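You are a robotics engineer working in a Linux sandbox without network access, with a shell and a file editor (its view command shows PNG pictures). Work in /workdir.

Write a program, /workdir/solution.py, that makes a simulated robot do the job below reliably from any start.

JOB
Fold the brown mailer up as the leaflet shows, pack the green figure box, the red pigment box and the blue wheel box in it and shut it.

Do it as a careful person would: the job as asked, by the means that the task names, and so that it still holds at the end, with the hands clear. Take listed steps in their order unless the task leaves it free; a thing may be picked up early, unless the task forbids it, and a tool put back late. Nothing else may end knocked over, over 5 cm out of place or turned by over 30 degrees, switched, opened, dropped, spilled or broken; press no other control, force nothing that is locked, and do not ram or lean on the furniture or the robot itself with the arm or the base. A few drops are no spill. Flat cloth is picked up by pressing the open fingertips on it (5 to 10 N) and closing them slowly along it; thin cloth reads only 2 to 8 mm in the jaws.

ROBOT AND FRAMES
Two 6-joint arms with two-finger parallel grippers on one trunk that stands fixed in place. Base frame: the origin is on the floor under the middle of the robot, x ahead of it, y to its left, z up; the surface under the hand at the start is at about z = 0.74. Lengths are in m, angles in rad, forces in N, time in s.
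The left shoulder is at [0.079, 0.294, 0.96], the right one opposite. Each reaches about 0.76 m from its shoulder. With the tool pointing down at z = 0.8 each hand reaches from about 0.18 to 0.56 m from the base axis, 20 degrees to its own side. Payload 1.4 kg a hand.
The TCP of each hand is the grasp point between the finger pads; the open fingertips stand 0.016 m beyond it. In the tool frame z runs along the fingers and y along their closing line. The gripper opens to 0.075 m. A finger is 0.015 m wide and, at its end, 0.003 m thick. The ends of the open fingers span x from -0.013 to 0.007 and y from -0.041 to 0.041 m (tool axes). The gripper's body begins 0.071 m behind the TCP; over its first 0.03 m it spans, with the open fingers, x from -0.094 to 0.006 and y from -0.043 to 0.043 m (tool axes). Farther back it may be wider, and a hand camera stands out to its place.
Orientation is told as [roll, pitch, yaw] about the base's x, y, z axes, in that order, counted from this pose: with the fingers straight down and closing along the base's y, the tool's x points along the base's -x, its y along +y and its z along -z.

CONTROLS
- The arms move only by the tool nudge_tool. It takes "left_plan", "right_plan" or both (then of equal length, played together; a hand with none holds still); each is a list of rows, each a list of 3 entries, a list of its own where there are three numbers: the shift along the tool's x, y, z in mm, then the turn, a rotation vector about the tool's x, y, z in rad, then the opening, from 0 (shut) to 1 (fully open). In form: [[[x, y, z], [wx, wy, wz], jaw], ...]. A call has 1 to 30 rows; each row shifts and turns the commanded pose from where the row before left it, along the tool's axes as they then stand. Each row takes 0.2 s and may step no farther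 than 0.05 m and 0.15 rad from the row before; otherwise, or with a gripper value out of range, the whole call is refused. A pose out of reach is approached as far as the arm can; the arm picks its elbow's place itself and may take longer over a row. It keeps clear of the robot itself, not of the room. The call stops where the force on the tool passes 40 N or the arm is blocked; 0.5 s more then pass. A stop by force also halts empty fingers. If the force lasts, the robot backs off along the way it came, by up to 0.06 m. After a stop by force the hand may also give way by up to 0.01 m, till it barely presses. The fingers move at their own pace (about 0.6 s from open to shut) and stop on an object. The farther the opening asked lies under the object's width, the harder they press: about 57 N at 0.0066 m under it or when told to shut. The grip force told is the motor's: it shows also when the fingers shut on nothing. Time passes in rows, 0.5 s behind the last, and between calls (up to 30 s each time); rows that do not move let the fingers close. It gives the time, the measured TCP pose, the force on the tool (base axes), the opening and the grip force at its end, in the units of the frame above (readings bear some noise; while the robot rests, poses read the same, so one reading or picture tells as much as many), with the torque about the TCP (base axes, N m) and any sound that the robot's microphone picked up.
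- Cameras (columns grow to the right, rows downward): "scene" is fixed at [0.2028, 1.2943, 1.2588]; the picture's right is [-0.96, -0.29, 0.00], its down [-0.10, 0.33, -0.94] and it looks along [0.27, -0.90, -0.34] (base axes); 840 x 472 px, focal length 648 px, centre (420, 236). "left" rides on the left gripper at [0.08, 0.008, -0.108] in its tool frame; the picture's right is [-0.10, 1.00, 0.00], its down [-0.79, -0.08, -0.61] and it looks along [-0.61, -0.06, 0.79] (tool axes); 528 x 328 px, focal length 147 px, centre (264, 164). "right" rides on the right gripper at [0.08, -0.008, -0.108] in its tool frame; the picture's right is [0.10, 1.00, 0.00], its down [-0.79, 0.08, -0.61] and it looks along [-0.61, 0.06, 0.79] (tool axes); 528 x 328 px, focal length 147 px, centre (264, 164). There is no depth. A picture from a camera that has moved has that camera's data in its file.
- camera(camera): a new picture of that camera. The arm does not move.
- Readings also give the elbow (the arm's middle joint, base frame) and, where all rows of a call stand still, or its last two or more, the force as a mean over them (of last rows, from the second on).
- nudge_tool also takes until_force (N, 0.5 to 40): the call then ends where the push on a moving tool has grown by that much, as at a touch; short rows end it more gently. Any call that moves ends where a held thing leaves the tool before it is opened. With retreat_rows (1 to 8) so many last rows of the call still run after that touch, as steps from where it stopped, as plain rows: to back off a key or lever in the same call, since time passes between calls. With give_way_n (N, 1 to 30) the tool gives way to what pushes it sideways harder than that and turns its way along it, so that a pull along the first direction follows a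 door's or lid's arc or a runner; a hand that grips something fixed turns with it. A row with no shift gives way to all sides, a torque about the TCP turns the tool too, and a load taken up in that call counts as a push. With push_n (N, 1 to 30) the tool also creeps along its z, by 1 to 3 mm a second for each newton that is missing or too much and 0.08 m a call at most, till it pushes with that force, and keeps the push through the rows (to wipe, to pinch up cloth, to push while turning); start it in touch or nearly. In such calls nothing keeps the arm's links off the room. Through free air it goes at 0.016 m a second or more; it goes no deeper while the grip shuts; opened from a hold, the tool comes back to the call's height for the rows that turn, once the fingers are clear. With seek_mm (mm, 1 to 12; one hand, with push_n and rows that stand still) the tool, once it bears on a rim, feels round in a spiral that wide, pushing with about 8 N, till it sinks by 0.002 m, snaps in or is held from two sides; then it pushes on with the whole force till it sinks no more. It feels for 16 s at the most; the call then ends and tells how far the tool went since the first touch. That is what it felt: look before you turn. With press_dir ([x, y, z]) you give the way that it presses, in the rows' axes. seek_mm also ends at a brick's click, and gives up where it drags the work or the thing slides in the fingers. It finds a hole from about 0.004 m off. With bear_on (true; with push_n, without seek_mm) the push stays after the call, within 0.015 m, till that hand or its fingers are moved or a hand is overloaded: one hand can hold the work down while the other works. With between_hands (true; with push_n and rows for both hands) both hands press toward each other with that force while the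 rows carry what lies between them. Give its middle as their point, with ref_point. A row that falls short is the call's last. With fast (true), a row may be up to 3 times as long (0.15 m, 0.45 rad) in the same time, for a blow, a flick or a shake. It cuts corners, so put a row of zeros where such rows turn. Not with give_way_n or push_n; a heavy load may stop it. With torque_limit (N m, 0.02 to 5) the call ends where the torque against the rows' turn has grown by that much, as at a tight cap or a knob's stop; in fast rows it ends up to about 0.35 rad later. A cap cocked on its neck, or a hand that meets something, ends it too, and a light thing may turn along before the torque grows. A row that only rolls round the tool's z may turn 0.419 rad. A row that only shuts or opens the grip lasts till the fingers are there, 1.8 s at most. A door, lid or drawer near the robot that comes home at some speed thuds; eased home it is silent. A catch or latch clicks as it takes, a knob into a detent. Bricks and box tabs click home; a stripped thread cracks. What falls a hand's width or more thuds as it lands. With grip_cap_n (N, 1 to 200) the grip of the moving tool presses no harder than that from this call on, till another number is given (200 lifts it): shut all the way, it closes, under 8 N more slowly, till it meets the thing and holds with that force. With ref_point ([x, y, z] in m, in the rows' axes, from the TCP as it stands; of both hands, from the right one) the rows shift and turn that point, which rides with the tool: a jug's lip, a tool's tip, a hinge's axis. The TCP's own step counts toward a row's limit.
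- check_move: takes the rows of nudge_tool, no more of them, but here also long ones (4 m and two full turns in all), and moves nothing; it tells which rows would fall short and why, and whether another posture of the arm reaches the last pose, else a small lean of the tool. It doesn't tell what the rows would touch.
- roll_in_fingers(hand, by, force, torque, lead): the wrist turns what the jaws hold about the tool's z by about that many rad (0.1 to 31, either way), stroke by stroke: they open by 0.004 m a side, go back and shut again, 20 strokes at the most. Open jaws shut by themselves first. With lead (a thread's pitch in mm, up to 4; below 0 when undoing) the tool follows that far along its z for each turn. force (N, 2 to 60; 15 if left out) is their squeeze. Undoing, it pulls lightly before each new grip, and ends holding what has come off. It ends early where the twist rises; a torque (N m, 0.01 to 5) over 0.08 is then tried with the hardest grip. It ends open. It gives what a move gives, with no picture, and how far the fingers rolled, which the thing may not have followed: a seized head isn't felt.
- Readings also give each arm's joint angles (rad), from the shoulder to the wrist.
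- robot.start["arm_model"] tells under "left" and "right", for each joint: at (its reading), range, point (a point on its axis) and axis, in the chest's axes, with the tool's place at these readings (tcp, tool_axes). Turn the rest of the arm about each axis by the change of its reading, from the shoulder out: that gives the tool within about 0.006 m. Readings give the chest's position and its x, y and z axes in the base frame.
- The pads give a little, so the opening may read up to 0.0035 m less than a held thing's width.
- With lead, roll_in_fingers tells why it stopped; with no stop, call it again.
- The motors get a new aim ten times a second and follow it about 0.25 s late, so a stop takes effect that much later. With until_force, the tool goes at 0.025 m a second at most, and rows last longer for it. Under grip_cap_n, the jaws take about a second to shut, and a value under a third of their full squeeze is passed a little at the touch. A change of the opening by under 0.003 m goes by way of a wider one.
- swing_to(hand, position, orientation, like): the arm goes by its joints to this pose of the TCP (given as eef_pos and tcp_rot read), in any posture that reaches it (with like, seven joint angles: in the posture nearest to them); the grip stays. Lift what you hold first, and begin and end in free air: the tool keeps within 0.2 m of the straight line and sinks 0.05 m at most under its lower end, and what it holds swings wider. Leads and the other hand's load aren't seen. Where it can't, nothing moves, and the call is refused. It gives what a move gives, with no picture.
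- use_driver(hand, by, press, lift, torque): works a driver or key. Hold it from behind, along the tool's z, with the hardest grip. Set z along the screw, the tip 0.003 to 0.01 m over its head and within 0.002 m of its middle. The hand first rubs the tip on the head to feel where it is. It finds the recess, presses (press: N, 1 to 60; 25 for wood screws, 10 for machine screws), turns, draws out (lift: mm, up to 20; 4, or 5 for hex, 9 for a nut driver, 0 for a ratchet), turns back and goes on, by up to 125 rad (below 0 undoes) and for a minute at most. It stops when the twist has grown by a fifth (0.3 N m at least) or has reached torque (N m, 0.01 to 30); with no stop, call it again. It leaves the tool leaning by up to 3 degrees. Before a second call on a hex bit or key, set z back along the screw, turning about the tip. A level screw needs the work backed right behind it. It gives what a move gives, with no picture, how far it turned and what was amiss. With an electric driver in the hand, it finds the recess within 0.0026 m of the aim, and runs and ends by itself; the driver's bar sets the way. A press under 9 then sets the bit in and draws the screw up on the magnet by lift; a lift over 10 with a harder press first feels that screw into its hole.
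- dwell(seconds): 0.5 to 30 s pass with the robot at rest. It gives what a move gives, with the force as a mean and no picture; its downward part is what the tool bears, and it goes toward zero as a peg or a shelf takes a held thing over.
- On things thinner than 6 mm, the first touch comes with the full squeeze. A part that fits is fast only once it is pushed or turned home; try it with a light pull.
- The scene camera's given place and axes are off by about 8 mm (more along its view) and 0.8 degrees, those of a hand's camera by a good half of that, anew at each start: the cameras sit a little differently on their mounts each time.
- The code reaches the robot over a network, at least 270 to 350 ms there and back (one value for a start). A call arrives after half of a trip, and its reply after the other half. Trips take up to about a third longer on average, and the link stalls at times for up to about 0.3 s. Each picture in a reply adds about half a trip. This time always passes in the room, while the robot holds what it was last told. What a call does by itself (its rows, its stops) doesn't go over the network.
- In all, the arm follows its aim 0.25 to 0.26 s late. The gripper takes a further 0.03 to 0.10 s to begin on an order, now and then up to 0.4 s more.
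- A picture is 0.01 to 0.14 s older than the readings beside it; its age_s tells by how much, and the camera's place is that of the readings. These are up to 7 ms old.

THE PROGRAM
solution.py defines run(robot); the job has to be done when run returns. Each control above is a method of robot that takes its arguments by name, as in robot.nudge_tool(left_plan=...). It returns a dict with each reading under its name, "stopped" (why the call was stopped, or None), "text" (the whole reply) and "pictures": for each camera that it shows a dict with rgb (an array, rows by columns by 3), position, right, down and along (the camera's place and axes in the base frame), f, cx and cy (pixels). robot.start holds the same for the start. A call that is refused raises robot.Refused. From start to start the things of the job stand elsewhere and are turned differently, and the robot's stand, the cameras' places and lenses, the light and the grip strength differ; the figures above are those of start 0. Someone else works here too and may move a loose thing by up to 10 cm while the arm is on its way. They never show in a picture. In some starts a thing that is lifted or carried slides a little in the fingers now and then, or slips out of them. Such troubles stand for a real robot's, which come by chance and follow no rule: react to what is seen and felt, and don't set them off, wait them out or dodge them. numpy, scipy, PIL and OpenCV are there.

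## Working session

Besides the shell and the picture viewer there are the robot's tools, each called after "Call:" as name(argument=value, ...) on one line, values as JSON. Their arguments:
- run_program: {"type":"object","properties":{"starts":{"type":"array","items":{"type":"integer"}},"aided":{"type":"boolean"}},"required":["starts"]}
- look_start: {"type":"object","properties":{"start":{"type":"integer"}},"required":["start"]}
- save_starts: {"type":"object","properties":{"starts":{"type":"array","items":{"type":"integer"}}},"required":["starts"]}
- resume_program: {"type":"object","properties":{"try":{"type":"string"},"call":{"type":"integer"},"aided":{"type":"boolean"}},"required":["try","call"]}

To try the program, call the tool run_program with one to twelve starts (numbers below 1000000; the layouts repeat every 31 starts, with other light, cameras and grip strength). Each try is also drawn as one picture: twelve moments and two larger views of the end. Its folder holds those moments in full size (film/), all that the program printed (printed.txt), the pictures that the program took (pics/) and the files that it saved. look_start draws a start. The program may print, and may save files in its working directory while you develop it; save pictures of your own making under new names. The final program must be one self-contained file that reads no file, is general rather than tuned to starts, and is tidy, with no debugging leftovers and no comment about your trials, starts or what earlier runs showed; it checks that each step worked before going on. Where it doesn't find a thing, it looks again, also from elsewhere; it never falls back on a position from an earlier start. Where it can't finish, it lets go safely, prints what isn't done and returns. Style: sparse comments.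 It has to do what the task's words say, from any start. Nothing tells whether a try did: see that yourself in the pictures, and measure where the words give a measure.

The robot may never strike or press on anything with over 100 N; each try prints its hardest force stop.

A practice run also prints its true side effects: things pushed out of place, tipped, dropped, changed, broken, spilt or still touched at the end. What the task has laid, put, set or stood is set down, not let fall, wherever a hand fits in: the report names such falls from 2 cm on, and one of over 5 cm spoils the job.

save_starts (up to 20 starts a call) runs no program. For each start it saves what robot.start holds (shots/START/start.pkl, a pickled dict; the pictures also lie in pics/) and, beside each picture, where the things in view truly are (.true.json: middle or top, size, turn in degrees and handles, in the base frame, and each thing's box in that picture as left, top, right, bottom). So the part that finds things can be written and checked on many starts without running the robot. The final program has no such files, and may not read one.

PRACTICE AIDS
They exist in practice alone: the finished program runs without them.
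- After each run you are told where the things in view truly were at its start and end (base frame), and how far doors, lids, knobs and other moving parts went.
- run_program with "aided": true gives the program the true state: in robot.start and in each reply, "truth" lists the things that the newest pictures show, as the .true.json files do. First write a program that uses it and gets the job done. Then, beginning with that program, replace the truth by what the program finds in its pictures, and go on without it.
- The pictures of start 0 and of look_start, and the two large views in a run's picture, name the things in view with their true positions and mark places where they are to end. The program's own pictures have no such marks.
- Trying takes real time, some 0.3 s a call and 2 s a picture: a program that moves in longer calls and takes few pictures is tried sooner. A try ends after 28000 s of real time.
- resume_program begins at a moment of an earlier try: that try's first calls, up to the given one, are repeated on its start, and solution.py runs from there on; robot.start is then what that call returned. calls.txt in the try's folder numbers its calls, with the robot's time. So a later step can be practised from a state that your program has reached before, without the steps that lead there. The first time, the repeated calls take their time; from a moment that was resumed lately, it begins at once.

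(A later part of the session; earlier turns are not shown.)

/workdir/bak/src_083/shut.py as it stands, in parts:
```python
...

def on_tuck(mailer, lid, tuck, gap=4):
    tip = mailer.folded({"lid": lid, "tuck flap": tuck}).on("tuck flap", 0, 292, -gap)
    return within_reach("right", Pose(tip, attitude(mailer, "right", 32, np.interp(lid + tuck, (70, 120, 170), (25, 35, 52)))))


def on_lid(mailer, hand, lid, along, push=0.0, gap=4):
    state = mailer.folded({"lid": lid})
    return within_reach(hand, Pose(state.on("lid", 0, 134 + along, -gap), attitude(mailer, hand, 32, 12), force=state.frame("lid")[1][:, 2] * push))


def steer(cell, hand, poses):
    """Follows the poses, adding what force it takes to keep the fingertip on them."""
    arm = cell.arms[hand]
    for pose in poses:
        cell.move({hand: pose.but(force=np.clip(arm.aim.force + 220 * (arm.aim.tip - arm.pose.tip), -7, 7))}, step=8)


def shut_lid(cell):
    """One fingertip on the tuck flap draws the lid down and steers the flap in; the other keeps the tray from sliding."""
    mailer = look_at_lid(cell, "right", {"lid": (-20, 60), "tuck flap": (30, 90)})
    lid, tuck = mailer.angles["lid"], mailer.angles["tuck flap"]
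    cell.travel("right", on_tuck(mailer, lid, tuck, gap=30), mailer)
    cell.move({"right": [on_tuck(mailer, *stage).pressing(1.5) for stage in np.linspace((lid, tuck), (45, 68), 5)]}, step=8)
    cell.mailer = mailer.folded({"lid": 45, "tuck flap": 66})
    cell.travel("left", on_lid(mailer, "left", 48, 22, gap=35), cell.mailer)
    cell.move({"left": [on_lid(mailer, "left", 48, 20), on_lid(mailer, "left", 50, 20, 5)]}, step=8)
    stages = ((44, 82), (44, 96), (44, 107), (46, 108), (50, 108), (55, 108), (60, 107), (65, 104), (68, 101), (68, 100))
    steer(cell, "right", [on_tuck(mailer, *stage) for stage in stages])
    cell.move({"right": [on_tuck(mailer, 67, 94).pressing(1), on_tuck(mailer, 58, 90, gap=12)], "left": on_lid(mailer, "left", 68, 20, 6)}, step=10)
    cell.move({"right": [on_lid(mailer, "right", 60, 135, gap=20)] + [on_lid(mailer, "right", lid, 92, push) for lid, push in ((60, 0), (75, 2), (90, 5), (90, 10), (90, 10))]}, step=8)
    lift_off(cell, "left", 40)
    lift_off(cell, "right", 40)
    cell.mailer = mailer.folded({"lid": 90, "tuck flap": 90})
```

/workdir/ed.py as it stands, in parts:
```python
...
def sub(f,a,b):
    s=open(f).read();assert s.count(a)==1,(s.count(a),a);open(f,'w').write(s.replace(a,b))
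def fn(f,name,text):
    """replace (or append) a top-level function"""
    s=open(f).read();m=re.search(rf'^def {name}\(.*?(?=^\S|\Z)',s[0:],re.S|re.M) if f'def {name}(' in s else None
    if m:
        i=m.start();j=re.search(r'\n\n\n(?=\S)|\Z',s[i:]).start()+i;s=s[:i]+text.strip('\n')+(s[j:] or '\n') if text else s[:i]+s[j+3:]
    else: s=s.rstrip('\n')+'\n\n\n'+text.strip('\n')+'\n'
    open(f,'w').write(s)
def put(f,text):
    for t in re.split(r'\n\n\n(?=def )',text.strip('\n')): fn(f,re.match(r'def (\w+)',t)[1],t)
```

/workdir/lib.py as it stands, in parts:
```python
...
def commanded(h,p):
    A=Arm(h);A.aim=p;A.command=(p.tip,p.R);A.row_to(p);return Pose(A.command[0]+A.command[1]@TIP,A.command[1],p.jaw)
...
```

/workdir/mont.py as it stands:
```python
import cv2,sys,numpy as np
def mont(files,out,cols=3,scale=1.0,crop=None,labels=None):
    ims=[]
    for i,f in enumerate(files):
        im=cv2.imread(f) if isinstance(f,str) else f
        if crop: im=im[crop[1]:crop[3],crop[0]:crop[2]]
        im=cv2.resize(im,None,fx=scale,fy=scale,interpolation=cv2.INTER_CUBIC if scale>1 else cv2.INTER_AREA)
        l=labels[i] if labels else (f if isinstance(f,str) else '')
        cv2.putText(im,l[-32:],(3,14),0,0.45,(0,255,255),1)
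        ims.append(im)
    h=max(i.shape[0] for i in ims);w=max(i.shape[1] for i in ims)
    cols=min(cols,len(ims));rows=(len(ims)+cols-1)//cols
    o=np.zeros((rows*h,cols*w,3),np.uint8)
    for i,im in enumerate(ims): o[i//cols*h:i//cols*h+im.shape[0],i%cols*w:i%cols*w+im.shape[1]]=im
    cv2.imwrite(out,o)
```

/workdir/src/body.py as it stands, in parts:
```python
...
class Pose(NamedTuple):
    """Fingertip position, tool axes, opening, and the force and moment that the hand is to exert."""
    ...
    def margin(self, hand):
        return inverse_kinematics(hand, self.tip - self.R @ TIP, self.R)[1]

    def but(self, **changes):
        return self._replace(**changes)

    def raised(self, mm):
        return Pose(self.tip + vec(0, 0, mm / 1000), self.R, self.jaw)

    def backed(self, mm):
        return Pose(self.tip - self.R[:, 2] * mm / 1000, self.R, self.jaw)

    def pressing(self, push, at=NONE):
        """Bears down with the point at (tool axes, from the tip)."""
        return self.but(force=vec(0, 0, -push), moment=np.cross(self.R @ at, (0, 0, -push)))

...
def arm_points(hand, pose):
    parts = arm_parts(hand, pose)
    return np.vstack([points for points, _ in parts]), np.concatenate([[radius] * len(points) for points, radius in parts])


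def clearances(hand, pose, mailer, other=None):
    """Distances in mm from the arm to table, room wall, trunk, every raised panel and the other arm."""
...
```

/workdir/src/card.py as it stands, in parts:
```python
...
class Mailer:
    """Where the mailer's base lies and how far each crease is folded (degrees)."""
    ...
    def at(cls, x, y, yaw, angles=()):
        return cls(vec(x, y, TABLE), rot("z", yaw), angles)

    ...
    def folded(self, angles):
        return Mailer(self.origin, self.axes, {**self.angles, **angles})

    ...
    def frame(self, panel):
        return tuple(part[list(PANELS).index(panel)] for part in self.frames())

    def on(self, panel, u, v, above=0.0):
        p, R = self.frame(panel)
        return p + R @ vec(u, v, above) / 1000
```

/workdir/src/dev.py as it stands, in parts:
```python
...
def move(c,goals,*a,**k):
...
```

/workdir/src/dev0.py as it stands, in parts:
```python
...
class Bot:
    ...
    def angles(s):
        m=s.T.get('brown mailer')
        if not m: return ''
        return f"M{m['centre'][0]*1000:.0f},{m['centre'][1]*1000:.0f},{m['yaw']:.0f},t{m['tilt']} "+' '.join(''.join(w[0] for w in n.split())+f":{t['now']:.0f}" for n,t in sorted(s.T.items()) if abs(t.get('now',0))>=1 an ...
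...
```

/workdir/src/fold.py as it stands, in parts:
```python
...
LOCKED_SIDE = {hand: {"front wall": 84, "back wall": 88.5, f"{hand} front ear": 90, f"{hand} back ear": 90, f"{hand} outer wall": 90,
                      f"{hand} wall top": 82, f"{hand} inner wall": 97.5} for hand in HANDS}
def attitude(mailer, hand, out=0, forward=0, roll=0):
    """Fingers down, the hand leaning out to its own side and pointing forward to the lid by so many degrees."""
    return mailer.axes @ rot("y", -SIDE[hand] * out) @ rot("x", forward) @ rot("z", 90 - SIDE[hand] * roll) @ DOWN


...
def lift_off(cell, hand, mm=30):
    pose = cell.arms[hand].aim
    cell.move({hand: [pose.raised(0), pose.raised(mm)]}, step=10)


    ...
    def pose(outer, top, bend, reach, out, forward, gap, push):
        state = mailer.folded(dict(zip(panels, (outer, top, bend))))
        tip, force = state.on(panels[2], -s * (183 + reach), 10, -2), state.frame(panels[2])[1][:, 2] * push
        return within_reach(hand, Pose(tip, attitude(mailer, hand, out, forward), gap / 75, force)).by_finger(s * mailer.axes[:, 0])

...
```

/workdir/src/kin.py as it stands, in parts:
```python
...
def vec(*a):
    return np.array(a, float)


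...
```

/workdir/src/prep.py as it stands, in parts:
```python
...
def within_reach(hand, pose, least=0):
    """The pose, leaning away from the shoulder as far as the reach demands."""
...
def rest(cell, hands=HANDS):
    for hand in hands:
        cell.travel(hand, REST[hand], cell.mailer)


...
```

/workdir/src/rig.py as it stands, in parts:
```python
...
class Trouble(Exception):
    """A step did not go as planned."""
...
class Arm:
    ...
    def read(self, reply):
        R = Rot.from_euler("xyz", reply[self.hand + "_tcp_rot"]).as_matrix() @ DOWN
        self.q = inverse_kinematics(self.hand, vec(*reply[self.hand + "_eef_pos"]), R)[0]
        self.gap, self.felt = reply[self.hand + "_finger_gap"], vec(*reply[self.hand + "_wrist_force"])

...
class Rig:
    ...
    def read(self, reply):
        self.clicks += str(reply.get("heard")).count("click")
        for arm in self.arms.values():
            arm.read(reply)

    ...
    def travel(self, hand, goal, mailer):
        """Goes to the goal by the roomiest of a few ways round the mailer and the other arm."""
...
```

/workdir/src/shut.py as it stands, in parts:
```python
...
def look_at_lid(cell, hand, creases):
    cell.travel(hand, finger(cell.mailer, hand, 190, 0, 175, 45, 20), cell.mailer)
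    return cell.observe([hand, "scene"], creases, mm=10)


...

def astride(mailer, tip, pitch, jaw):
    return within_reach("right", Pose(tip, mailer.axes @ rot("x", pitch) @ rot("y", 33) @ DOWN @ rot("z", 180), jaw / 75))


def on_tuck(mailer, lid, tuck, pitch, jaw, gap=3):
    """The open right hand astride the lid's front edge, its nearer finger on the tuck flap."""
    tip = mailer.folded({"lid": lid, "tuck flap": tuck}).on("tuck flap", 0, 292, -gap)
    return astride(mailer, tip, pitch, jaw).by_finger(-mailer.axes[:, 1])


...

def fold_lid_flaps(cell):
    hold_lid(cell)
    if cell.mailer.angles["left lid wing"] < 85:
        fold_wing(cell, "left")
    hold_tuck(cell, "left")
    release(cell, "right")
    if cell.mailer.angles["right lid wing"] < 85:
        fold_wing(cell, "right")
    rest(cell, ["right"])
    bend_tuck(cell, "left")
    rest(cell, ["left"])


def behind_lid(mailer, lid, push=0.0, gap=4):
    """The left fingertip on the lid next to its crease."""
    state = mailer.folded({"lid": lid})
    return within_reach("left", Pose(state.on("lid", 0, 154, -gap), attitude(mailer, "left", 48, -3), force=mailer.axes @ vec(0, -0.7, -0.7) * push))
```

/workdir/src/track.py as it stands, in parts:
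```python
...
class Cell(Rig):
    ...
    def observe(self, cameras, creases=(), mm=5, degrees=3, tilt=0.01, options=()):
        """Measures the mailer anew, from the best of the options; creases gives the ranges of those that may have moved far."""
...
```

```bash
cd /workdir && cat ed.py pl.py && python - <<'E'
import re
s=open('src/shut.py').read()
a=s.index('def astride'); 
flaps=s[s.index('def fold_lid_flaps'):s.index('def behind_lid')]
new='''def on_tuck(mailer, lid, tuck, gap=4):
    tip = mailer.folded({"lid": lid, "tuck flap": tuck}).on("tuck flap", 0, 292, -gap)
    return within_reach("right", Pose(tip, attitude(mailer, "right", 32, np.interp(lid + tuck, (70, 120, 170), (25, 35, 52)))))


def on_lid(mailer, lid, push=0.0, gap=4):
    state = mailer.folded({"lid": lid})
    return within_reach("left", Pose(state.on("lid", -8, 180, -gap), attitude(mailer, "left", 42, 5), force=state.frame("lid")[1][:, 2] * push))


def steered(arm, pose):
    """The pose with the force added that the fingertip has been lacking so far."""
    return pose.but(force=np.clip(arm.aim.force + 180 * (arm.aim.tip - arm.pose.tip), -7, 7))


def shut_lid(cell):
    """The right fingertip draws the lid down by the tuck flap and steers the flap in; the left presses the lid home."""
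    mailer = look_at_lid(cell, "right", {"lid": (-20, 70), "tuck flap": (0, 90)})
    lid, tuck = mailer.angles["lid"], mailer.angles["tuck flap"]
    cell.travel("right", on_tuck(mailer, lid, tuck, gap=30), mailer)
    lowered = max(lid, 43)
    cell.move({"right": [on_tuck(mailer, *stage).pressing(1.5) for stage in np.linspace((lid, tuck), (lowered, 68), 5)]}, step=8)
    cell.mailer = mailer.folded({"lid": lowered, "tuck flap": 66})
    cell.travel("left", on_lid(mailer, lowered, gap=30), cell.mailer)
    cell.move({"left": [on_lid(mailer, lowered), on_lid(mailer, lowered, 3)]}, step=8)
    for lid, tuck in ((43, 80), (43, 92), (44, 102), (46, 107), (50, 108), (55, 108), (60, 107), (65, 104), (69, 101)):
        cell.move({"right": steered(cell.arms["right"], on_tuck(mailer, lid, tuck)), "left": on_lid(mailer, lid, 4.5)}, step=8)
    cell.move({"right": [on_tuck(mailer, 69, 96), on_tuck(mailer, 64, 88, gap=14)], "left": [on_lid(mailer, 74, 7), on_lid(mailer, 80, 8)]}, step=6)
    cell.move({"right": cell.arms["right"].aim.backed(50), "left": [on_lid(mailer, 90, 13)] * 3}, step=8)
    lift_off(cell, "left", 40)
    cell.mailer = mailer.folded({"lid": 90, "tuck flap": 90})
    rest(cell, ["left"])
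    if look_at_lid(cell, "right", {"lid": (20, 95), "tuck flap": (0, 100)}).angles["lid"] < 83:
        raise Trouble("the lid did not stay shut")
    rest(cell)
'''
open('src/shut.py','w').write(s[:a]+flaps+new)
E
cat src/prep.py
```

```text
import re
def sub(f,a,b):
    s=open(f).read();assert s.count(a)==1,(s.count(a),a);open(f,'w').write(s.replace(a,b))
def fn(f,name,text):
    """replace (or append) a top-level function"""
    s=open(f).read();m=re.search(rf'^def {name}\(.*?(?=^\S|\Z)',s[0:],re.S|re.M) if f'def {name}(' in s else None
    if m:
        i=m.start();j=re.search(r'\n\n\n(?=\S)|\Z',s[i:]).start()+i;s=s[:i]+text.strip('\n')+(s[j:] or '\n') if text else s[:i]+s[j+3:]
    else: s=s.rstrip('\n')+'\n\n\n'+text.strip('\n')+'\n'
    open(f,'w').write(s)
def put(f,text):
    for t in re.split(r'\n\n\n(?=def )',text.strip('\n')): fn(f,re.match(r'def (\w+)',t)[1],t)
import os;os.environ["OMP_NUM_THREADS"]="1"
exec(open('fake.py').read())
from multiprocessing import Pool
import io,contextlib
def one(a):
    o=io.StringIO()
    with contextlib.redirect_stdout(o):
        exec(a[0],globals());print(a[0],end=' ');play(*a[1:])
    return o.getvalue()
print(''.join(Pool(2).map(one,eval(sys.argv[1]))))


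WORK_PLACE = vec(0.378, 0.068, -127)
WORK_EDGE, PARKING_LINE = -0.262, -0.325


def within_reach(hand, pose, least=0):
    """The pose, leaning away from the shoulder as far as the reach demands."""
    axis = unit(np.cross(pose.tip - vec(0.06, 0.3 * SIDE[hand], 0), (0, 0, 1)))
    for lean in range(least, 57, 2):
        leant = pose.but(R=turn(axis * np.radians(lean)) @ pose.R)
        if leant.margin(hand) > 0.12:
            break
    return leant


def leaning(hand, point, heading=0.0, least=0):
    return within_reach(hand, Pose(point, rot("z", heading) @ DOWN), least)


def rest(cell, hands=HANDS):
    for hand in hands:
        cell.travel(hand, REST[hand], cell.mailer)


def locate_blank(cell, cameras=("scene", "left", "right")):
    views = [cell.picture(name) for name in cameras]
    cell.expect(find_blank(views), 20, 5)
    if cell.fit(views, (30, 20, 12, 8, 5, 3, 3), learn=True) < 0.6:
        raise Trouble("the flat mailer was not found")


def calibrate(cell, count, seed):
    """Learns the arms' errors by looking at the flat blank from many postures."""
    random = np.random.default_rng(seed)
    for hand in HANDS:
        side, other, seen = SIDE[hand], arm_points(OTHER[hand], REST[OTHER[hand]]), 0
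        while seen < count:
            x, y, z, lean, tilt, heading = random.uniform((0.3, 0.0, 0.8, -35, -10, -75), (0.55, 0.18, 0.92, 55, 45, 50))
            pose = Pose(vec(x, 0.6 * cell.mailer.origin[1] + side * y, z),
                        rot("x", -side * lean) @ rot("y", -tilt) @ rot("z", side * heading) @ DOWN, 0.5)
            if pose.margin(hand) > 0.2 and min(clearances(hand, pose, cell.mailer, other).values()) > 45:
                cell.travel(hand, pose, cell.mailer)
                if cell.fit([cell.picture(hand)], (20, 12, 8, 5, 3, 3), learn=True) < 0.6:
                    locate_blank(cell)
                seen += 1
        rest(cell, [hand])


def survey(cell):
    for hand in HANDS:
        cell.anchor(hand)
    cell.move(REST)
    locate_blank(cell)
    calibrate(cell, 6, 1)


def locate_boxes(cell, names):
    places = {}
    for x, y in ((0.5, -0.16), (0.34, -0.16), (0.6, -0.05), (0.6, -0.28), (0.45, 0.05), (0.3, -0.3)):
        cell.travel("right", leaning("right", vec(x, y, 0.93), least=24).but(jaw=1.0), cell.mailer)
        for camera in ("right", "scene"):
            view = cell.picture(camera)
            found = {name: find_box(view, name) for name in names if name not in places}
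            places.update({name: place for name, place in found.items() if place is not None})
            if len(places) == len(names):
                return places
    raise Trouble("not found: " + ", ".join(name for name in names if name not in places))


def box_grip(place, tilt, jaw=1.0):
    return Pose(vec(*place[:2], TABLE + 0.005), rot("z", place[2]) @ rot("y", -tilt) @ DOWN, jaw)


def choose_grip(cell, place, tilts):
    """The heading and tilt at which the right hand can take a box across its width, or None."""
    options = []
    for heading in (place[2], place[2] + 180):
        for tilt in tilts:
            pose = box_grip(vec(*place[:2], heading), tilt)
            margin = min(pose.raised(mm).margin("right") for mm in (0, 70))
            room = clearances("right", pose, cell.mailer)
            if margin > 0.07 and room["trunk"] > 20:
                squeeze = max(0, *(-gap if name == "room" else 4 * (8 - gap) for name, gap in room.items() if name != "table"))
                options.append((abs(tilt) + 2 * squeeze - 40 * min(margin, 0.3), heading, tilt))
    return min(options)[1:] if options else None


def pull_box(cell, place):
    """Draws a box nearer with a fingertip pressed on it."""
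    way = vec(0.4, -0.22, 0) - vec(*place[:2], 0)
    way *= min(1, 0.14 / np.linalg.norm(way))
    heading = np.degrees(np.arctan2(place[1] + 0.3, place[0] - 0.06)) - 90
    start, end = (leaning("right", vec(*place[:2], TABLE + 0.019) + shift, heading) for shift in (0, way))
    press = vec(0, 0, -5)
    cell.travel("right", start.raised(35), cell.mailer)
    cell.move({"right": [start, start.but(force=press), end.but(force=press + 3 * unit(way)), end, end.raised(50)]}, step=10)


def pick_box(cell, name, place, tilts):
    """Lifts a box with one of these tilts of the hand, and returns the tilt."""
    width = BOXES[name][1]
    for _ in range(8):
        grip = choose_grip(cell, place, tilts)
        if grip is None:
            pull_box(cell, place)
            place = locate_boxes(cell, [name])[name]
            continue
        heading, tilt = grip
        cell.travel("right", box_grip(vec(*place[:2], heading), tilt).raised(65), cell.mailer)
        near = find_box(cell.picture("right"), name)
        if near is None:
            near = locate_boxes(cell, [name])[name]
            cell.travel("right", box_grip(vec(*place[:2], heading), tilt).raised(65), cell.mailer)
        near[2] = heading + (near[2] - heading + 90) % 180 - 90
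        pose = box_grip(near, tilt)
        if np.linalg.norm((near - place)[:2]) > 0.02 or abs(near[2] - heading) > 15 or pose.margin("right") < 0.04:
            place = near
            continue
        shut = pose.but(jaw=(width - 9) / 75)
        cell.move({"right": [pose.raised(25), pose, pose, shut, shut, shut, shut.raised(50)]}, step=12)
        if holds_box(cell, name):
            return tilt
        cell.move({"right": [shut, pose, pose, pose.raised(60)]}, step=12)
        place = locate_boxes(cell, [name])[name]
    raise Trouble(f"the {name} could not be picked up")


def holds_box(cell, name):
    return -5 < cell.arms["right"].gap * 1000 - BOXES[name][1] < 4


def parking_place(name, places, nearest):
    """A free place for a box beside the work area."""
    def gap(place):
        own = np.float32(footprint(place, vec(*BOXES[name]) + (0, 30)) * 1000)
        rims = [np.linspace(a, b, 8) for other in places if other != name
                for corners in [footprint(places[other], vec(*BOXES[other]) + (0, 30)) * 1000] for a in corners for b in corners]
        return min(-cv2.pointPolygonTest(own, tuple(point), True) for point in np.vstack(rims))

    options = [vec(x, PARKING_LINE, 0) for x in np.arange(nearest + BOXES[name][0] / 2000, 0.67, 0.01)]
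    return max(options, key=lambda place: min(gap(place), 10) - 10 * place[0])


def clear_boxes(cell):
    """Moves the boxes out of the area that the folding needs."""
    for _ in range(7):
        places = locate_boxes(cell, BOXES)
        outlines = {name: footprint(places[name], BOXES[name]) for name in BOXES}
        waiting = [name for name in BOXES if outlines[name][:, 1].max() > WORK_EDGE]
        if not waiting:
            return
        name = min(waiting, key=lambda name: np.linalg.norm(places[name][:2] - (0.35, -0.35)))
        nearest = np.clip(min(outline[:, 0].min() for outline in outlines.values()), 0.26, 0.31)
        goal = parking_place(name, places, nearest)
        tilts = [tilt for tilt in range(-20, 41, 10) if min(box_grip(goal, tilt).raised(mm).margin("right") for mm in (0, 60)) > 0.07]
        tilt = pick_box(cell, name, places[name], tilts)
        down, free = box_grip(goal, tilt, cell.arms["right"].aim.jaw), box_grip(goal, tilt)
        cell.travel("right", down.raised(50), cell.mailer)
        cell.move({"right": [down, down, free, free, free.raised(60)] if holds_box(cell, name) else free.raised(60)}, step=12)


def drag_paths(cell, goal):
    """For two fingertips pressed on the blank: their poses while it slides to the goal, or None."""
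    stages = [Mailer.at(*place) for place in np.linspace(cell.mailer.place, goal, 5)]
    swing = np.linspace(-0.5, 0.5, 5) * (goal[2] - cell.mailer.place[2])
    spots = [(u, v) for u in (-70, 0, 70) for v in range(-100, 281, 48)] + [(u, v) for u in (-220, -140, 140, 220) for v in (-30, 30)]
    options = {hand: [] for hand in HANDS}
    for hand in HANDS:
        for spot in spots:
            points = np.array([stage.point(*spot, 4) for stage in stages])
            if points[:, 0].min() > 0.335 and np.linalg.norm(points[:, :2] - (0.06, 0.3 * SIDE[hand]), axis=1).max() < 0.585:
                options[hand].append(points)
    middle = np.array([stage.point(0, 60, 4) for stage in stages])
    pairs = [(np.linalg.norm((a + b) / 2 - middle, axis=1).max() - 2 * min((a - b)[:, 1].min(), 0.22), i, j)
             for i, a in enumerate(options["left"]) for j, b in enumerate(options["right"]) if (a - b)[:, 1].min() > 0.13]
    for _, *chosen in sorted(pairs)[:5]:
        paths = {hand: [leaning(hand, point, heading, 15) for point, heading in zip(options[hand][i], swing)]
                 for hand, i in zip(HANDS, chosen)}
        if all(clearances("left", a, cell.mailer, arm_points("right", b))["other arm"] > 15 for a, b in zip(*paths.values())):
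            return paths
    return None


def drag(cell, paths, push=7):
    press = vec(0, 0, -push)
    for hand in HANDS:
        cell.travel(hand, paths[hand][0].raised(30), cell.mailer)
    cell.move({hand: [path[0], path[0].but(force=press)]
               + [b.but(force=press + 0.6 * push * unit(b.tip - a.tip + 1e-9)) for a, b in zip(path, path[1:])]
               for hand, path in paths.items()}, step=10)
    for _ in range(3):
        lags = {hand: (paths[hand][-1].tip - arm.pose.tip) * (1, 1, 0) for hand, arm in cell.arms.items()}
        if max(map(np.linalg.norm, lags.values())) > 0.004:
            cell.move({hand: arm.aim.but(tip=arm.aim.tip + np.clip(lags[hand], -0.012, 0.012)) for hand, arm in cell.arms.items()}, step=5)
    cell.move({hand: [arm.pose.but(force=press, jaw=0.0), path[-1].raised(10), path[-1].raised(70)]
               for (hand, path), arm in zip(paths.items(), cell.arms.values())}, step=15)


def place_blank(cell):
    """Slides and turns the flat blank to the work place; wide turns are made further left, away from the boxes."""
    for _ in range(12):
        rest(cell)
        locate_blank(cell)
        place = cell.mailer.place
        way = WORK_PLACE - place
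        way[2] = (way[2] + 200) % 360 - 200
        if np.linalg.norm(way[:2]) < 0.012 and abs(way[2]) < 3.5:
            return calibrate(cell, 9, 2)
        if abs(way[2]) > 50:
            way[2] = np.sign(way[2]) * 45
            way[:2] = vec(0.44, 0.09) - Mailer.at(*place[:2], place[2] + way[2]).point(0, 70, 0)[:2]
        paths = next(filter(None, (drag_paths(cell, place + way * share) for share in (1, 0.7, 0.45, 0.25))), None)
        if paths is None:
            raise Trouble("the mailer is out of reach")
        drag(cell, paths)
    raise Trouble("the mailer would not slide into place")
```

```bash
cd /workdir && timeout 300 python pl.py "[('',(0,0,0),9,10),('',(0.015,-0.015,5),9,10)]" 2>&1 | tail -20; ./x 'chain(c,9,10,tries=1)' -r 085_start104:9
```

```text
 (0, 0, 0)
  9.look_at_li trunk1(look_at_l~)
  9.shut_lid trunk-13(shut_lid)
 (0.015, -0.015, 5)
  9.look_at_li trunk7(look_at_l~)
  9.shut_lid trunk-7(shut_lid)

resume 085_start104 390
```

```bash
cd /workdir && cat fake.py
```

```text
exec(open('/workdir/lib.py').read())
class Fake(Cell):
    def __init__(s,M,err=(0,0,0)):
        s.mailer=M;s.arms={h:Arm(h) for h in HANDS};s.locked=set();s.holds={};s.packed=[];s.rec={};s.step=0;s.err=vec(*err)/(1e3,1e3,1);s.support=1;s.dirty=0
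        for h,a in s.arms.items(): a.aim=REST[h];a.anchored=True;a.felt=vec(0,0,10);a.q=a.aim.joints(h);a.gap=0
    clicks=property(lambda s:1,lambda s,v:None)
    def anchor(s,h): pass
    def observe(s,cams,creases=(),options=(),**k):
        if options: s.mailer=options[1];s.dirty=1
        elif s.dirty: s.mailer=Mailer.at(*(s.mailer.place+s.err),s.mailer.angles);s.dirty=0
        s.mailer=s.mailer.folded({k:np.clip(s.mailer.angles[k],*creases[k]) for k in creases});return s.mailer
    def move(s,goals,step=30,**k):
        f=sys._getframe(1);tr=f.f_code.co_name=='travel';names=[]
        while f.f_code.co_name!='play': names.append(f.f_code.co_name);f=f.f_back
        goals={h:p if isinstance(p,list) else [p] for h,p in goals.items()};r=s.rec.setdefault((s.step,names[max(-2,-len(names))]),{})
        def low(k,v): r[k]=min(r.get(k,(999,'')),(v,names[1 if tr else 0][:9]+'~'*tr))
        for i in range(max(map(len,goals.values()))):
            legs={h:(s.arms[h].aim,p[min(i,len(p)-1)]) for h,p in goals.items()};n=max(rows_between(a,b,30) for a,b in legs.values())
            for k in range(n):
                for h,(a,b) in legs.items(): A=s.arms[h];A.aim=a.toward(b,(k+1)/n);A.q=A.aim.joints(h)
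                for h in goals:
                    p=s.arms[h].aim;P,R=arm_points(h,p);d=clearances(h,p,s.mailer,arm_points(OTHER[h],s.arms[OTHER[h]].aim))
                    low('m',min(p.margin(h),commanded(h,p).margin(h)+.03)*100);low('wall',(P[:,1]-R).min()*1e3+410);low('arm',d['other arm']);low('trunk',clearances(h,commanded(h,p),s.mailer)['trunk'])
                    low('tub',(np.maximum.reduce([.44-P[:,0],.53-P[:,1],P[:,2]-.85])-R).min()*1e3)
                    if tr: low('card',min([v for n,v in d.items() if n in PANELS]+[99]))
LIM=dict(m=6,wall=5,arm=5,trunk=25,tub=5,card=5)
def lies_in_tray(*a): return True
def say(*a): pass
def check_hold(*a): pass
def play(err=(0,0,0),first=3,last=10,show=True,place=None):
    c=Fake(Mailer.at(*(WORK_PLACE+vec(*err)/(1e3,1e3,1)*.7)),err)
    for i in range(3,last):
        c.step=i;c.dirty|=i>5
        STEPS[i][1](c)
    bad=[f"{i}.{n[:10]} "+' '.join(f'{k}{v:.0f}({w})' for k,(v,w) in r.items() if v<LIM[k]) for (i,n),r in c.rec.items() if i>=first and any(v<LIM[k] for k,(v,w) in r.items())]
    if show: print(err,*bad,sep='\n  ')
    return c
```

```bash
cd /workdir && cat > /tmp/t.py <<'E'
exec(open('/workdir/lib.py').read())
for x in (0.41,0.43):
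  M=Mailer.at(x,0,-90,{**LOCKED_SIDE['left'],**LOCKED_SIDE['right'],'left lid wing':88,'right lid wing':88})
  for l,t,p in((43,80,4.5),(44,102,4.5),(55,108,4.5),(69,101,7),(80,90,8),(90,90,13)):
    S=M.folded({'lid':l,'tuck flap':t});L=on_lid(M,l,p);R=on_tuck(M,min(l,69),t if l<70 else 88,4 if l<70 else 14)
    if l==90:R=R.backed(50)
    dl=clearances('left',L,S,arm_points('right',R));dr=clearances('right',R,S)
    print(l,t,'L m%.2f trunk%.0f arm%.0f'%(L.margin('left'),clearances('left',commanded('left',L),S)['trunk'],dl['other arm']),'R m%.2f trunk%.0f fw%.0f'%(R.margin('right'),dr['trunk'],dr['front wall']))
E
python /tmp/t.py
```

```text
43 80 L m0.91 trunk163 arm51 R m0.76 trunk53 fw71
44 102 L m0.91 trunk163 arm44 R m0.66 trunk53 fw60
55 108 L m0.91 trunk159 arm45 R m0.55 trunk43 fw36
69 101 L m0.92 trunk156 arm52 R m0.48 trunk33 fw8
80 90 L m0.92 trunk156 arm52 R m0.48 trunk17 fw17
90 90 L m0.92 trunk146 arm80 R m0.38 trunk-20 fw63
43 80 L m0.90 trunk163 arm51 R m0.82 trunk73 fw71
44 102 L m0.90 trunk163 arm44 R m0.72 trunk73 fw60
55 108 L m0.91 trunk162 arm45 R m0.61 trunk63 fw36
69 101 L m0.91 trunk154 arm52 R m0.54 trunk38 fw8
80 90 L m0.91 trunk149 arm52 R m0.53 trunk37 fw17
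90 90 L m0.91 trunk143 arm80 R m0.42 trunk0 fw63
```

```bash
cd /workdir && python - <<'E'
from ed import *
sub('src/shut.py','on_tuck(mailer, 64, 88, gap=14)','on_tuck(mailer, 62, 95, gap=12)')
sub('src/shut.py','cell.arms["right"].aim.backed(50), "left"','cell.arms["right"].aim.raised(40), "left"')
E
timeout 300 python pl.py "[('',(0,0,0),9,10)]" 2>&1 | tail -20; ./x 'chain(c,9,10,tries=1)' -r 085_start104:9
```

```text
 (0, 0, 0)

resume 085_start104 390
```

Call:
resume_program(try="085_start104", call=390, aided=true)

```text
start 104: the program ran to its end; ended at 1009 s after 27 calls; force stops 0; side effects: none; picture: runs/088_start104/film.png
truly, at the start (base frame, m): brown mailer middle [0.333, 0.123, 0.742], turned -113.0 degrees; green figure box middle [0.302, -0.257, 0.748], turned 114.0 degrees; brown mailer inside top [0.337, 0.121, 0.743], turned -113.0 degrees; red pigment box middle [0.489, -0.37, 0.748], turned -165.0 degrees; blue wheel box middle [0.457, -0.149, 0.748], turned 115.0 degrees; brown mailer right outer wall middle [0.278, -0.005, 0.742], turned to 0.0 degrees (shut 90.0, open 0.0); brown mailer right front ear middle [0.194, 0.044, 0.742], turned to -0.0 degrees (shut 90.0, open 0.0); brown mailer right wall top middle [0.262, -0.042, 0.742], turned to -0.0 degrees (shut 90.0, open 0.0); brown mailer front wall middle [0.244, 0.162, 0.742], turned to -0.0 degrees (shut 90.0, open 0.0); brown mailer right back ear middle [0.371, -0.033, 0.742], turned to -0.0 degrees (shut 90.0, open 0.0); brown mailer right inner wall middle [0.246, -0.078, 0.742], turned to -0.0 degrees (shut 90.0, open 0.0); brown mailer back wall middle [0.423, 0.084, 0.742], turned to -0.0 degrees (shut 90.0, open 0.0); brown mailer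 left front ear middle [0.296, 0.279, 0.742], turned to -0.0 degrees (shut 90.0, open 0.0); brown mailer left outer wall middle [0.389, 0.251, 0.742], turned to -0.0 degrees (shut 90.0, open 0.0); brown mailer right lid wing middle [0.464, -0.064, 0.742], turned to -0.0 degrees (shut 90.0, open 0.0); brown mailer lid middle [0.512, 0.045, 0.742], turned to -0.0 degrees (shut 90.0, open 0.0)
truly, at the end (base frame, m): brown mailer middle [0.438, -0.025, 0.741], turned -81.0 degrees; green figure box middle [0.433, -0.039, 0.751], turned -80.0 degrees; brown mailer inside top [0.442, -0.025, 0.743], turned -81.0 degrees; red pigment box middle [0.432, -0.039, 0.767], turned -82.0 degrees; blue wheel box middle [0.434, -0.04, 0.783], turned -79.0 degrees; brown mailer right lid wing middle [0.447, -0.118, 0.827], turned to 88.5 degrees (shut 90.0, open 0.0); brown mailer tuck flap middle [0.37, -0.036, 0.875], turned to 51.0 degrees (shut 90.0, open 0.0); brown mailer right wall top middle [0.453, -0.125, 0.815], turned to 81.3 degrees (shut 90.0, open 0.0); brown mailer right front ear middle [0.415, -0.13, 0.78], turned to 89.9 degrees (shut 90.0, open 0.0); brown mailer right outer wall middle [0.453, -0.128, 0.778], turned to 89.7 degrees (shut 90.0, open 0.0); brown mailer right inner wall middle [0.452, -0.121, 0.78], turned to 98.1 degrees (shut 90.0, open 0.0); brown mailer lid middle [0.449, -0.024, 0.849], turned to 53.4 degrees (shut 90.0, open 0.0); brown mailer left lid wing middle [0.419, 0.065, 0.827], turned to 88.5 degrees (shut 90.0, open 0.0); brown mailer left wall top middle [0.423, 0.074, 0.815], turned to 80.6 degrees (shut 90.0, open 0.0); brown mailer front wall middle [0.373, -0.035, 0.778], turned to 83.6 degrees (shut 90.0, open 0.0); brown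 mailer left outer wall middle [0.422, 0.077, 0.778], turned to 89.7 degrees (shut 90.0, open 0.0)
truly, parts that move: brown mailer right outer wall turns from 90 (shut) to 0 (open) degrees: 0 at the start, 0 to 89.7 on the way, 89.7 at the end; brown mailer right front ear turns from 90 (shut) to 0 (open) degrees: -0 at the start, -0 to 89.9 on the way, 89.9 at the end; brown mailer right wall top turns from 90 (shut) to 0 (open) degrees: -0 at the start, -0 to 81.4 on the way, 81.3 at the end; brown mailer front wall turns from 90 (shut) to 0 (open) degrees: -0 at the start, -0 to 83.6 on the way, 83.6 at the end; brown mailer right back ear turns from 90 (shut) to 0 (open) degrees: -0 at the start, -0 to 89.6 on the way, 89.6 at the end; brown mailer right inner wall turns from 90 (shut) to 0 (open) degrees: -0 at the start, -0 to 98.1 on the way, 98.1 at the end; brown mailer back wall turns from 90 (shut) to 0 (open) degrees: -0 at the start, -0 to 91.1 on the way, 91 at the end; brown mailer left front ear turns from 90 (shut) to 0 (open) degrees: -0 at the start, -0 to 89.9 on the way, 89.9 at the end
```

```bash
cd /workdir && ./lg 40 | sed -E 's/ (GRE|RED):[^ ]*//g'
```

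```text
# runs/088_start104
start row:90 rfe:90 rwt:81 fw:84 rbe:90 riw:98 bw:89 lfe:90 low:90 rlw:88 lwt:81 liw:99 lbe:90 llw:88 tf:51 M:412,-9,-92,0 BLU:405,-22,783,-91,0
 est-true -1.7,8.1,1.5 s0.74
shut_lid R1,-50,157 e1,3,2 F-1,0,1 l:44 tf:64
shut_lid L-8,39,111 e0,3,-0 F1,4,1 
shut_lid L-7,31,108 e1,-5,-3 F0,3,2 R2,-60,140 e2,-10,-8 F0,-1,1 bw:91 l:51
shut_lid L-7,31,108 e1,-5,-3 F0,2,3 R-1,-53,138 e-1,-7,-3 F1,-2,2 tf:72
shut_lid L-6,32,108 e2,-4,-2 F-0,2,3 R-6,-47,137 e-6,-4,3 F1,-4,2 tf:75 M:414,-8,-93,0 BLU:407,-21,783,-92,0
shut_lid L-6,32,108 e2,-2,-1 F0,2,3 R-7,-45,133 e-7,-3,5 F0,-6,3 l:54 M:417,-7,-94,0 BLU:409,-20,783,-92,0
shut_lid L-7,29,105 e1,-3,-3 F0,2,2 R-1,-47,119 e-1,-2,-1 F-1,-4,2 l:62 tf:69 M:423,-10,-91,0 BLU:416,-23,783,-90,0
shut_lid L-9,24,100 e-1,-5,-5 F1,3,1 R8,-44,107 e8,4,-4 F-1,-2,1 l:70 tf:64 M:427,-12,-89,0 BLU:421,-25,783,-88,0
shut_lid L-9,21,96 e-1,-5,-6 F0,3,1 R8,-46,99 e8,6,-2 F1,-2,2 l:75 tf:61
shut_lid L-9,20,92 e-1,-4,-6 F-0,2,2 R-1,-47,99 e-1,9,7 F1,-1,1 l:79 tf:51
shut_lid L-10,19,89 e-2,-4,-6 F0,1,1 R2,-59,80 e2,0,-4 F0,-1,1 l:82
shut_lid L-11,18,84 e-3,-2,-3 F-2,2,8 R0,-66,106 e0,1,2 F-1,-0,-0 l:85 tf:34
shut_lid L-11,18,81 e-3,0,1 F-4,0,16 R-1,-66,145 e-1,1,1 F0,0,-1 tf:22
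lift_off L-7,17,118 e1,-0,-1 F0,1,-1 l:58 tf:39
shut_lid L-299,-54,240 e1,-1,-0 F-0,-1,0 l:56
look_at_lid R191,-1,173 e1,-1,-2 F-1,-1,-0 l:53 tf:51 M:438,-25,-81,0 BLU:434,-40,783,-79,0
 est-true -1.2,8.9,0.7 rlw+6 s0.72
TROUBLE 413 the lid did not stay shut
## t 438,-25,-81 fw:84 bw:91 l:53 tf:51 lfe:90 lbe:90 llw:88 low:90 lwt:81 liw:99 rfe:90 rbe:90 rlw:88 row:90 rwt:81 riw:98
release L-338,-38,296 e0,-1,0 F0,1,-1 
release R203,-85,214 e0,-0,-1 F0,0,0 
## 9 438,-25,-81
## FAILED
== end 417 t1009.1
```

```bash
cd /workdir && python - <<'E'
from ed import *
fn('src/shut.py','steered','')
put('src/shut.py','''
def on_tuck(mailer, lid, tuck, push=0.0, gap=4):
    state = mailer.folded({"lid": lid, "tuck flap": tuck})
    R = attitude(mailer, "right", 32, np.interp(lid + tuck, (70, 120, 170), (20, 32, 52)))
    return within_reach("right", Pose(state.on("tuck flap", 0, 298, -gap), R, force=state.frame("tuck flap")[1][:, 2] * push))


def on_lid(mailer, lid, push=0.0, gap=4):
    state = mailer.folded({"lid": lid})
    return within_reach("left", Pose(state.on("lid", -4, 180, -gap), attitude(mailer, "left", 42, 0), force=state.frame("lid")[1][:, 2] * push))


def shut_lid(cell):
    """The right fingertip keeps the tuck flap bent under while the left one presses the lid down."""
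    mailer = look_at_lid(cell, "right", {"lid": (-20, 70), "tuck flap": (0, 90)})
    lid, tuck = mailer.angles["lid"], mailer.angles["tuck flap"]
    leaning_lid = max(min(lid + 24, 45), lid - 3)
    cell.travel("right", on_tuck(mailer, lid, tuck, gap=30), mailer)
    stages = ((lid, tuck, 0), (0.3 * lid + 0.7 * leaning_lid, 72, 1.5), (leaning_lid, 90, 2.7), (leaning_lid, 108, 3.7))
    cell.move({"right": [on_tuck(mailer, *stage) for stage in stages]}, step=8)
    cell.mailer = mailer.folded({"lid": leaning_lid, "tuck flap": 106})
    cell.travel("left", on_lid(mailer, leaning_lid, gap=25), cell.mailer)
    cell.observe(["left", "right", "scene"], {"lid": (0, 70), "tuck flap": (40, 125)}, mm=10)
    cell.move({"left": [on_lid(mailer, leaning_lid), on_lid(mailer, leaning_lid, 1.5)]}, step=8)
    angles = np.linspace(leaning_lid, 64, 7)[1:]
    cell.move({"right": [on_tuck(mailer, angle, 108, 3.7) for angle in angles], "left": [on_lid(mailer, angle, 3) for angle in angles]}, step=8)
    cell.mailer = mailer.folded({"lid": 64, "tuck flap": 104})
    cell.observe(["left", "right", "scene"], {"lid": (30, 85), "tuck flap": (40, 125)}, mm=10)
    cell.move({"right": [on_tuck(mailer, 65, 100, 2), on_tuck(mailer, 60, 95, gap=12)], "left": [on_lid(mailer, 72, 6), on_lid(mailer, 80, 8)]}, step=6)
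    cell.move({"right": cell.arms["right"].aim.raised(40), "left": [on_lid(mailer, 90, 12)] * 3}, step=8)
    lift_off(cell, "left", 40)
    cell.mailer = mailer.folded({"lid": 90, "tuck flap": 90})
    rest(cell, ["left"])
    if look_at_lid(cell, "right", {"lid": (20, 95), "tuck flap": (0, 100)}).angles["lid"] < 83:
        raise Trouble("the lid did not stay shut")
    rest(cell)
''')
E
timeout 300 python pl.py "[('',(0,0,0),9,10)]" 2>&1 | tail -20; ./x 'chain(c,9,10,tries=1)' -r 085_start104:9 -s shut_lid
```

```text
 (0, 0, 0)

resume 085_start104 390
```

Call:
resume_program(try="085_start104", call=390, aided=true)

```text
start 104: the program ran to its end; ended at 1022 s after 37 calls; force stops 0; side effects: none; picture: runs/089_start104/film.png
truly, at the start (base frame, m): brown mailer middle [0.333, 0.123, 0.742], turned -113.0 degrees; green figure box middle [0.302, -0.257, 0.748], turned 114.0 degrees; brown mailer inside top [0.337, 0.121, 0.743], turned -113.0 degrees; red pigment box middle [0.489, -0.37, 0.748], turned -165.0 degrees; blue wheel box middle [0.457, -0.149, 0.748], turned 115.0 degrees; brown mailer right outer wall middle [0.278, -0.005, 0.742], turned to 0.0 degrees (shut 90.0, open 0.0); brown mailer right front ear middle [0.194, 0.044, 0.742], turned to -0.0 degrees (shut 90.0, open 0.0); brown mailer right wall top middle [0.262, -0.042, 0.742], turned to -0.0 degrees (shut 90.0, open 0.0); brown mailer front wall middle [0.244, 0.162, 0.742], turned to -0.0 degrees (shut 90.0, open 0.0); brown mailer right back ear middle [0.371, -0.033, 0.742], turned to -0.0 degrees (shut 90.0, open 0.0); brown mailer right inner wall middle [0.246, -0.078, 0.742], turned to -0.0 degrees (shut 90.0, open 0.0); brown mailer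 back wall middle [0.423, 0.084, 0.742], turned to -0.0 degrees (shut 90.0, open 0.0); brown mailer left front ear middle [0.296, 0.279, 0.742], turned to -0.0 degrees (shut 90.0, open 0.0); brown mailer left outer wall middle [0.389, 0.251, 0.742], turned to -0.0 degrees (shut 90.0, open 0.0); brown mailer right lid wing middle [0.464, -0.064, 0.742], turned to -0.0 degrees (shut 90.0, open 0.0); brown mailer lid middle [0.512, 0.045, 0.742], turned to -0.0 degrees (shut 90.0, open 0.0)
truly, at the end (base frame, m): brown mailer middle [0.435, -0.022, 0.741], turned -83.0 degrees; green figure box middle [0.429, -0.036, 0.751], turned -83.0 degrees; red pigment box middle [0.428, -0.036, 0.767], turned -84.0 degrees; blue wheel box middle [0.429, -0.037, 0.783], turned -82.0 degrees; brown mailer right lid wing middle [0.441, -0.115, 0.826], turned to 88.6 degrees (shut 90.0, open 0.0); brown mailer right wall top middle [0.447, -0.122, 0.815], turned to 81.3 degrees (shut 90.0, open 0.0); brown mailer tuck flap middle [0.366, -0.03, 0.874], turned to 50.7 degrees (shut 90.0, open 0.0); brown mailer right front ear middle [0.409, -0.126, 0.78], turned to 89.9 degrees (shut 90.0, open 0.0); brown mailer right outer wall middle [0.447, -0.125, 0.778], turned to 89.7 degrees (shut 90.0, open 0.0); brown mailer right inner wall middle [0.446, -0.118, 0.78], turned to 98.1 degrees (shut 90.0, open 0.0); brown mailer lid middle [0.446, -0.021, 0.849], turned to 54.2 degrees (shut 90.0, open 0.0); brown mailer left lid wing middle [0.419, 0.069, 0.826], turned to 88.6 degrees (shut 90.0, open 0.0); brown mailer left wall top middle [0.423, 0.077, 0.815], turned to 80.5 degrees (shut 90.0, open 0.0); brown mailer front wall middle [0.37, -0.03, 0.778], turned to 83.6 degrees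 (shut 90.0, open 0.0); brown mailer left outer wall middle [0.423, 0.081, 0.778], turned to 89.7 degrees (shut 90.0, open 0.0); brown mailer left front ear middle [0.386, 0.073, 0.78], turned to 89.9 degrees (shut 90.0, open 0.0)
truly, parts that move: brown mailer right outer wall turns from 90 (shut) to 0 (open) degrees: 0 at the start, 0 to 89.7 on the way, 89.7 at the end; brown mailer right front ear turns from 90 (shut) to 0 (open) degrees: -0 at the start, -0 to 89.9 on the way, 89.9 at the end; brown mailer right wall top turns from 90 (shut) to 0 (open) degrees: -0 at the start, -0 to 81.4 on the way, 81.3 at the end; brown mailer front wall turns from 90 (shut) to 0 (open) degrees: -0 at the start, -0 to 83.6 on the way, 83.6 at the end; brown mailer right back ear turns from 90 (shut) to 0 (open) degrees: -0 at the start, -0 to 89.5 on the way, 89.5 at the end; brown mailer right inner wall turns from 90 (shut) to 0 (open) degrees: -0 at the start, -0 to 98.1 on the way, 98.1 at the end; brown mailer back wall turns from 90 (shut) to 0 (open) degrees: -0 at the start, -0 to 91.1 on the way, 91 at the end; brown mailer left front ear turns from 90 (shut) to 0 (open) degrees: -0 at the start, -0 to 89.9 on the way, 89.9 at the end
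```

```bash
cd /workdir && ./lg 40 | sed -E 's/ (GRE|RED):[^ ]*//g'
```

```text
# runs/089_start104
start row:90 rfe:90 rwt:81 fw:84 rbe:90 riw:98 bw:89 lfe:90 low:90 rlw:88 lwt:81 liw:99 lbe:90 llw:88 tf:51 M:412,-9,-92,0 BLU:405,-22,783,-91,0
 est-true -1.8,8.2,1.4 s0.72
shut_lid R1,38,227 e1,0,1 F-1,2,1 
shut_lid R1,-9,196 e1,1,-1 F-1,2,1 l:25 tf:54
shut_lid R2,-20,176 e2,3,3 F-1,-0,2 l:33 tf:72
shut_lid R0,-12,168 e0,5,8 F0,-2,4 tf:88 M:418,-8,-92,0 BLU:411,-21,783,-91,0
 est-true -0.1,6.6,0.9 s0.63
shut_lid L-6,44,117 e-1,2,-1 F-0,1,-1 
shut_lid L-5,44,118 e-1,1,-0 F0,4,1 
shut_lid L-4,37,115 e1,-0,-2 F1,4,1 R1,-33,154 e1,1,4 F0,-3,4 l:43 tf:85
shut_lid L-5,31,112 e-0,-1,-2 F0,3,2 R1,-42,144 e1,1,5 F2,-3,2 l:49 tf:82
shut_lid L-4,25,108 e0,-3,-2 F1,1,1 R-1,-52,126 e-1,-2,-1 F0,-4,3 l:59 tf:77 M:421,-7,-93,0 BLU:413,-20,783,-92,0
shut_lid L-5,19,104 e-1,-5,-3 F1,2,1 R-1,-57,113 e-1,-2,-1 F1,-4,3 l:66 tf:73
shut_lid L-6,17,99 e-1,-4,-4 F2,1,0 R-1,-60,101 e-1,-0,0 F-0,-3,0 l:72 tf:68 M:423,-7,-93,0 BLU:415,-20,783,-92,0
shut_lid L-6,15,94 e-1,-2,-5 F1,2,1 R-1,-59,89 e-1,2,2 F0,-2,1 l:78 tf:65 M:426,-7,-92,0 BLU:418,-20,783,-91,0
 est-true -2.1,6.5,1.3 s0.67
shut_lid L-6,4,87 e-2,-4,-7 F-0,-0,3 R2,-68,89 e2,5,3 F-0,0,-1 l:84 tf:47
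shut_lid L-6,3,83 e-2,-2,-4 F-2,2,9 R1,-80,106 e-0,2,3 F-0,-1,-1 bw:91 tf:35
shut_lid L-6,3,81 e-2,-1,2 F-2,2,14 R0,-82,144 e-1,1,1 F0,2,-2 l:86 tf:27
shut_lid L-6,3,81 e-2,-1,2 F-1,2,13 R0,-81,144 e-1,1,1 F-0,0,-1 
shut_lid L-6,3,81 e-2,-1,1 F-2,1,13 R0,-81,144 e-1,1,1 F-0,0,-0 
lift_off L-3,4,119 e0,-0,-0 F-1,0,-1 l:57 tf:39
look_at_lid R190,1,173 e-0,1,-2 F-1,-2,-1 l:54 tf:51 M:435,-22,-83,0 BLU:429,-37,783,-82,0
 est-true -1.0,9.3,0.7 rlw+7 s0.71
TROUBLE 423 the lid did not stay shut
## t 435,-22,-83 fw:84 bw:91 l:54 tf:51 lfe:90 lbe:90 llw:89 low:90 lwt:80 liw:99 rfe:90 rbe:90 rlw:89 row:90 rwt:81 riw:98
release L-333,-48,297 e1,-2,0 F-0,1,1
release R210,-75,215 e0,-0,0 F-1,1,-0 
## 9 435,-22,-83
## FAILED
== end 427 t1022.3
```

```bash
cd /workdir && python - <<'E'
from ed import *
fn('src/shut.py','shut_lid','')
put('src/shut.py','''
def on_tuck(mailer, lid, tuck, gap=5):
    tip = mailer.folded({"lid": lid, "tuck flap": tuck}).on("tuck flap", 0, 299, -gap)
    return within_reach("right", Pose(tip, attitude(mailer, "right", 32, np.interp(lid + tuck, (70, 120, 170), (25, 35, 52)))))


def on_lid(mailer, lid, along, push=0.0, drag=0.0, gap=4):
    state = mailer.folded({"lid": lid})
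    force = state.frame("lid")[1] @ vec(0, drag, push)
    return within_reach("left", Pose(state.on("lid", 0, 134 + along, -gap), attitude(mailer, "left", 40, 2), force=force))


def steered(arm, pose):
    """The pose with the force added that the fingertip has been lacking so far."""
    return pose.but(force=np.clip(arm.aim.force + 200 * (arm.aim.tip - arm.pose.tip), -7, 7))


def watch_tuck(cell, lid, tuck):
    cell.mailer = cell.mailer.folded({"lid": lid, "tuck flap": tuck})
    return cell.observe(["left", "right", "scene"], {"lid": (20, 85), "tuck flap": (40, 125)}, mm=10)


def turn_tuck_under(cell):
    """The right fingertip draws the lid halfway down and bends the tuck flap under; the left keeps the tray from sliding."""
    mailer = look_at_lid(cell, "right", {"lid": (-20, 70), "tuck flap": (0, 90)})
    start = mailer.angles["lid"], mailer.angles["tuck flap"]
    lid = max(start[0], 42)
    cell.travel("right", on_tuck(mailer, *start, gap=30), mailer)
    cell.move({"right": [on_tuck(mailer, *stage).pressing(1) for stage in np.linspace(start, (lid, start[1] + 12), 5)]}, step=8)
    cell.mailer = mailer.folded({"lid": lid, "tuck flap": start[1] + 12})
    cell.travel("left", on_lid(mailer, lid, 14, gap=25), cell.mailer)
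    cell.move({"left": [on_lid(mailer, lid, 12), on_lid(mailer, lid, 12, 3.5, -1)]}, step=8)
    lid = max(lid - 6, 42)
    for tucks in ((80, 92, 102, 108), (108, 110), (112, 114)):
        for tuck in tucks:
            cell.move({"right": steered(cell.arms["right"], on_tuck(mailer, lid, tuck)), "left": on_lid(mailer, lid + 2, 12, 5.5)}, step=8)
        mailer = watch_tuck(cell, lid, 105)
        if mailer.angles["tuck flap"] > 100:
            return mailer
    raise Trouble("the tuck flap did not bend under")


def shut_lid(cell):
    """Lowers the lid with the tuck flap held bent until it is behind the front wall, then presses it home."""
    mailer = turn_tuck_under(cell)
    for lid, along in zip(np.linspace(min(mailer.angles["lid"], 52), 65, 5)[1:], (20, 32, 44, 54)):
        cell.move({"right": steered(cell.arms["right"], on_tuck(mailer, lid, 108)), "left": on_lid(mailer, lid, along, 3.5, 2.5)}, step=6)
    mailer = watch_tuck(cell, 65, 105)
    if mailer.on("tuck flap", 0, 320) @ mailer.axes[:, 1] < mailer.on("front wall", 0, -134) @ mailer.axes[:, 1]:
        raise Trouble("the tuck flap is not behind the front wall")
    cell.move({"right": [on_tuck(mailer, 65, 100), on_tuck(mailer, 60, 95, gap=12)],
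               "left": [on_lid(mailer, 72, 54, 6, 1), on_lid(mailer, 80, 54, 8)]}, step=6)
    cell.move({"right": cell.arms["right"].aim.raised(40), "left": [on_lid(mailer, 90, 54, 11)] * 3}, step=8)
    lift_off(cell, "left", 40)
    cell.mailer = mailer.folded({"lid": 90, "tuck flap": 90})
    rest(cell, ["left"])
    if look_at_lid(cell, "right", {"lid": (20, 95), "tuck flap": (0, 100)}).angles["lid"] < 83:
        raise Trouble("the lid did not stay shut")
    rest(cell)
''')
E
timeout 300 python pl.py "[('',(0,0,0),9,10)]" 2>&1 | tail -20; ./x 'chain(c,9,10,tries=1)' -r 085_start104:9
```

```text
 (0, 0, 0)

resume 085_start104 390
```

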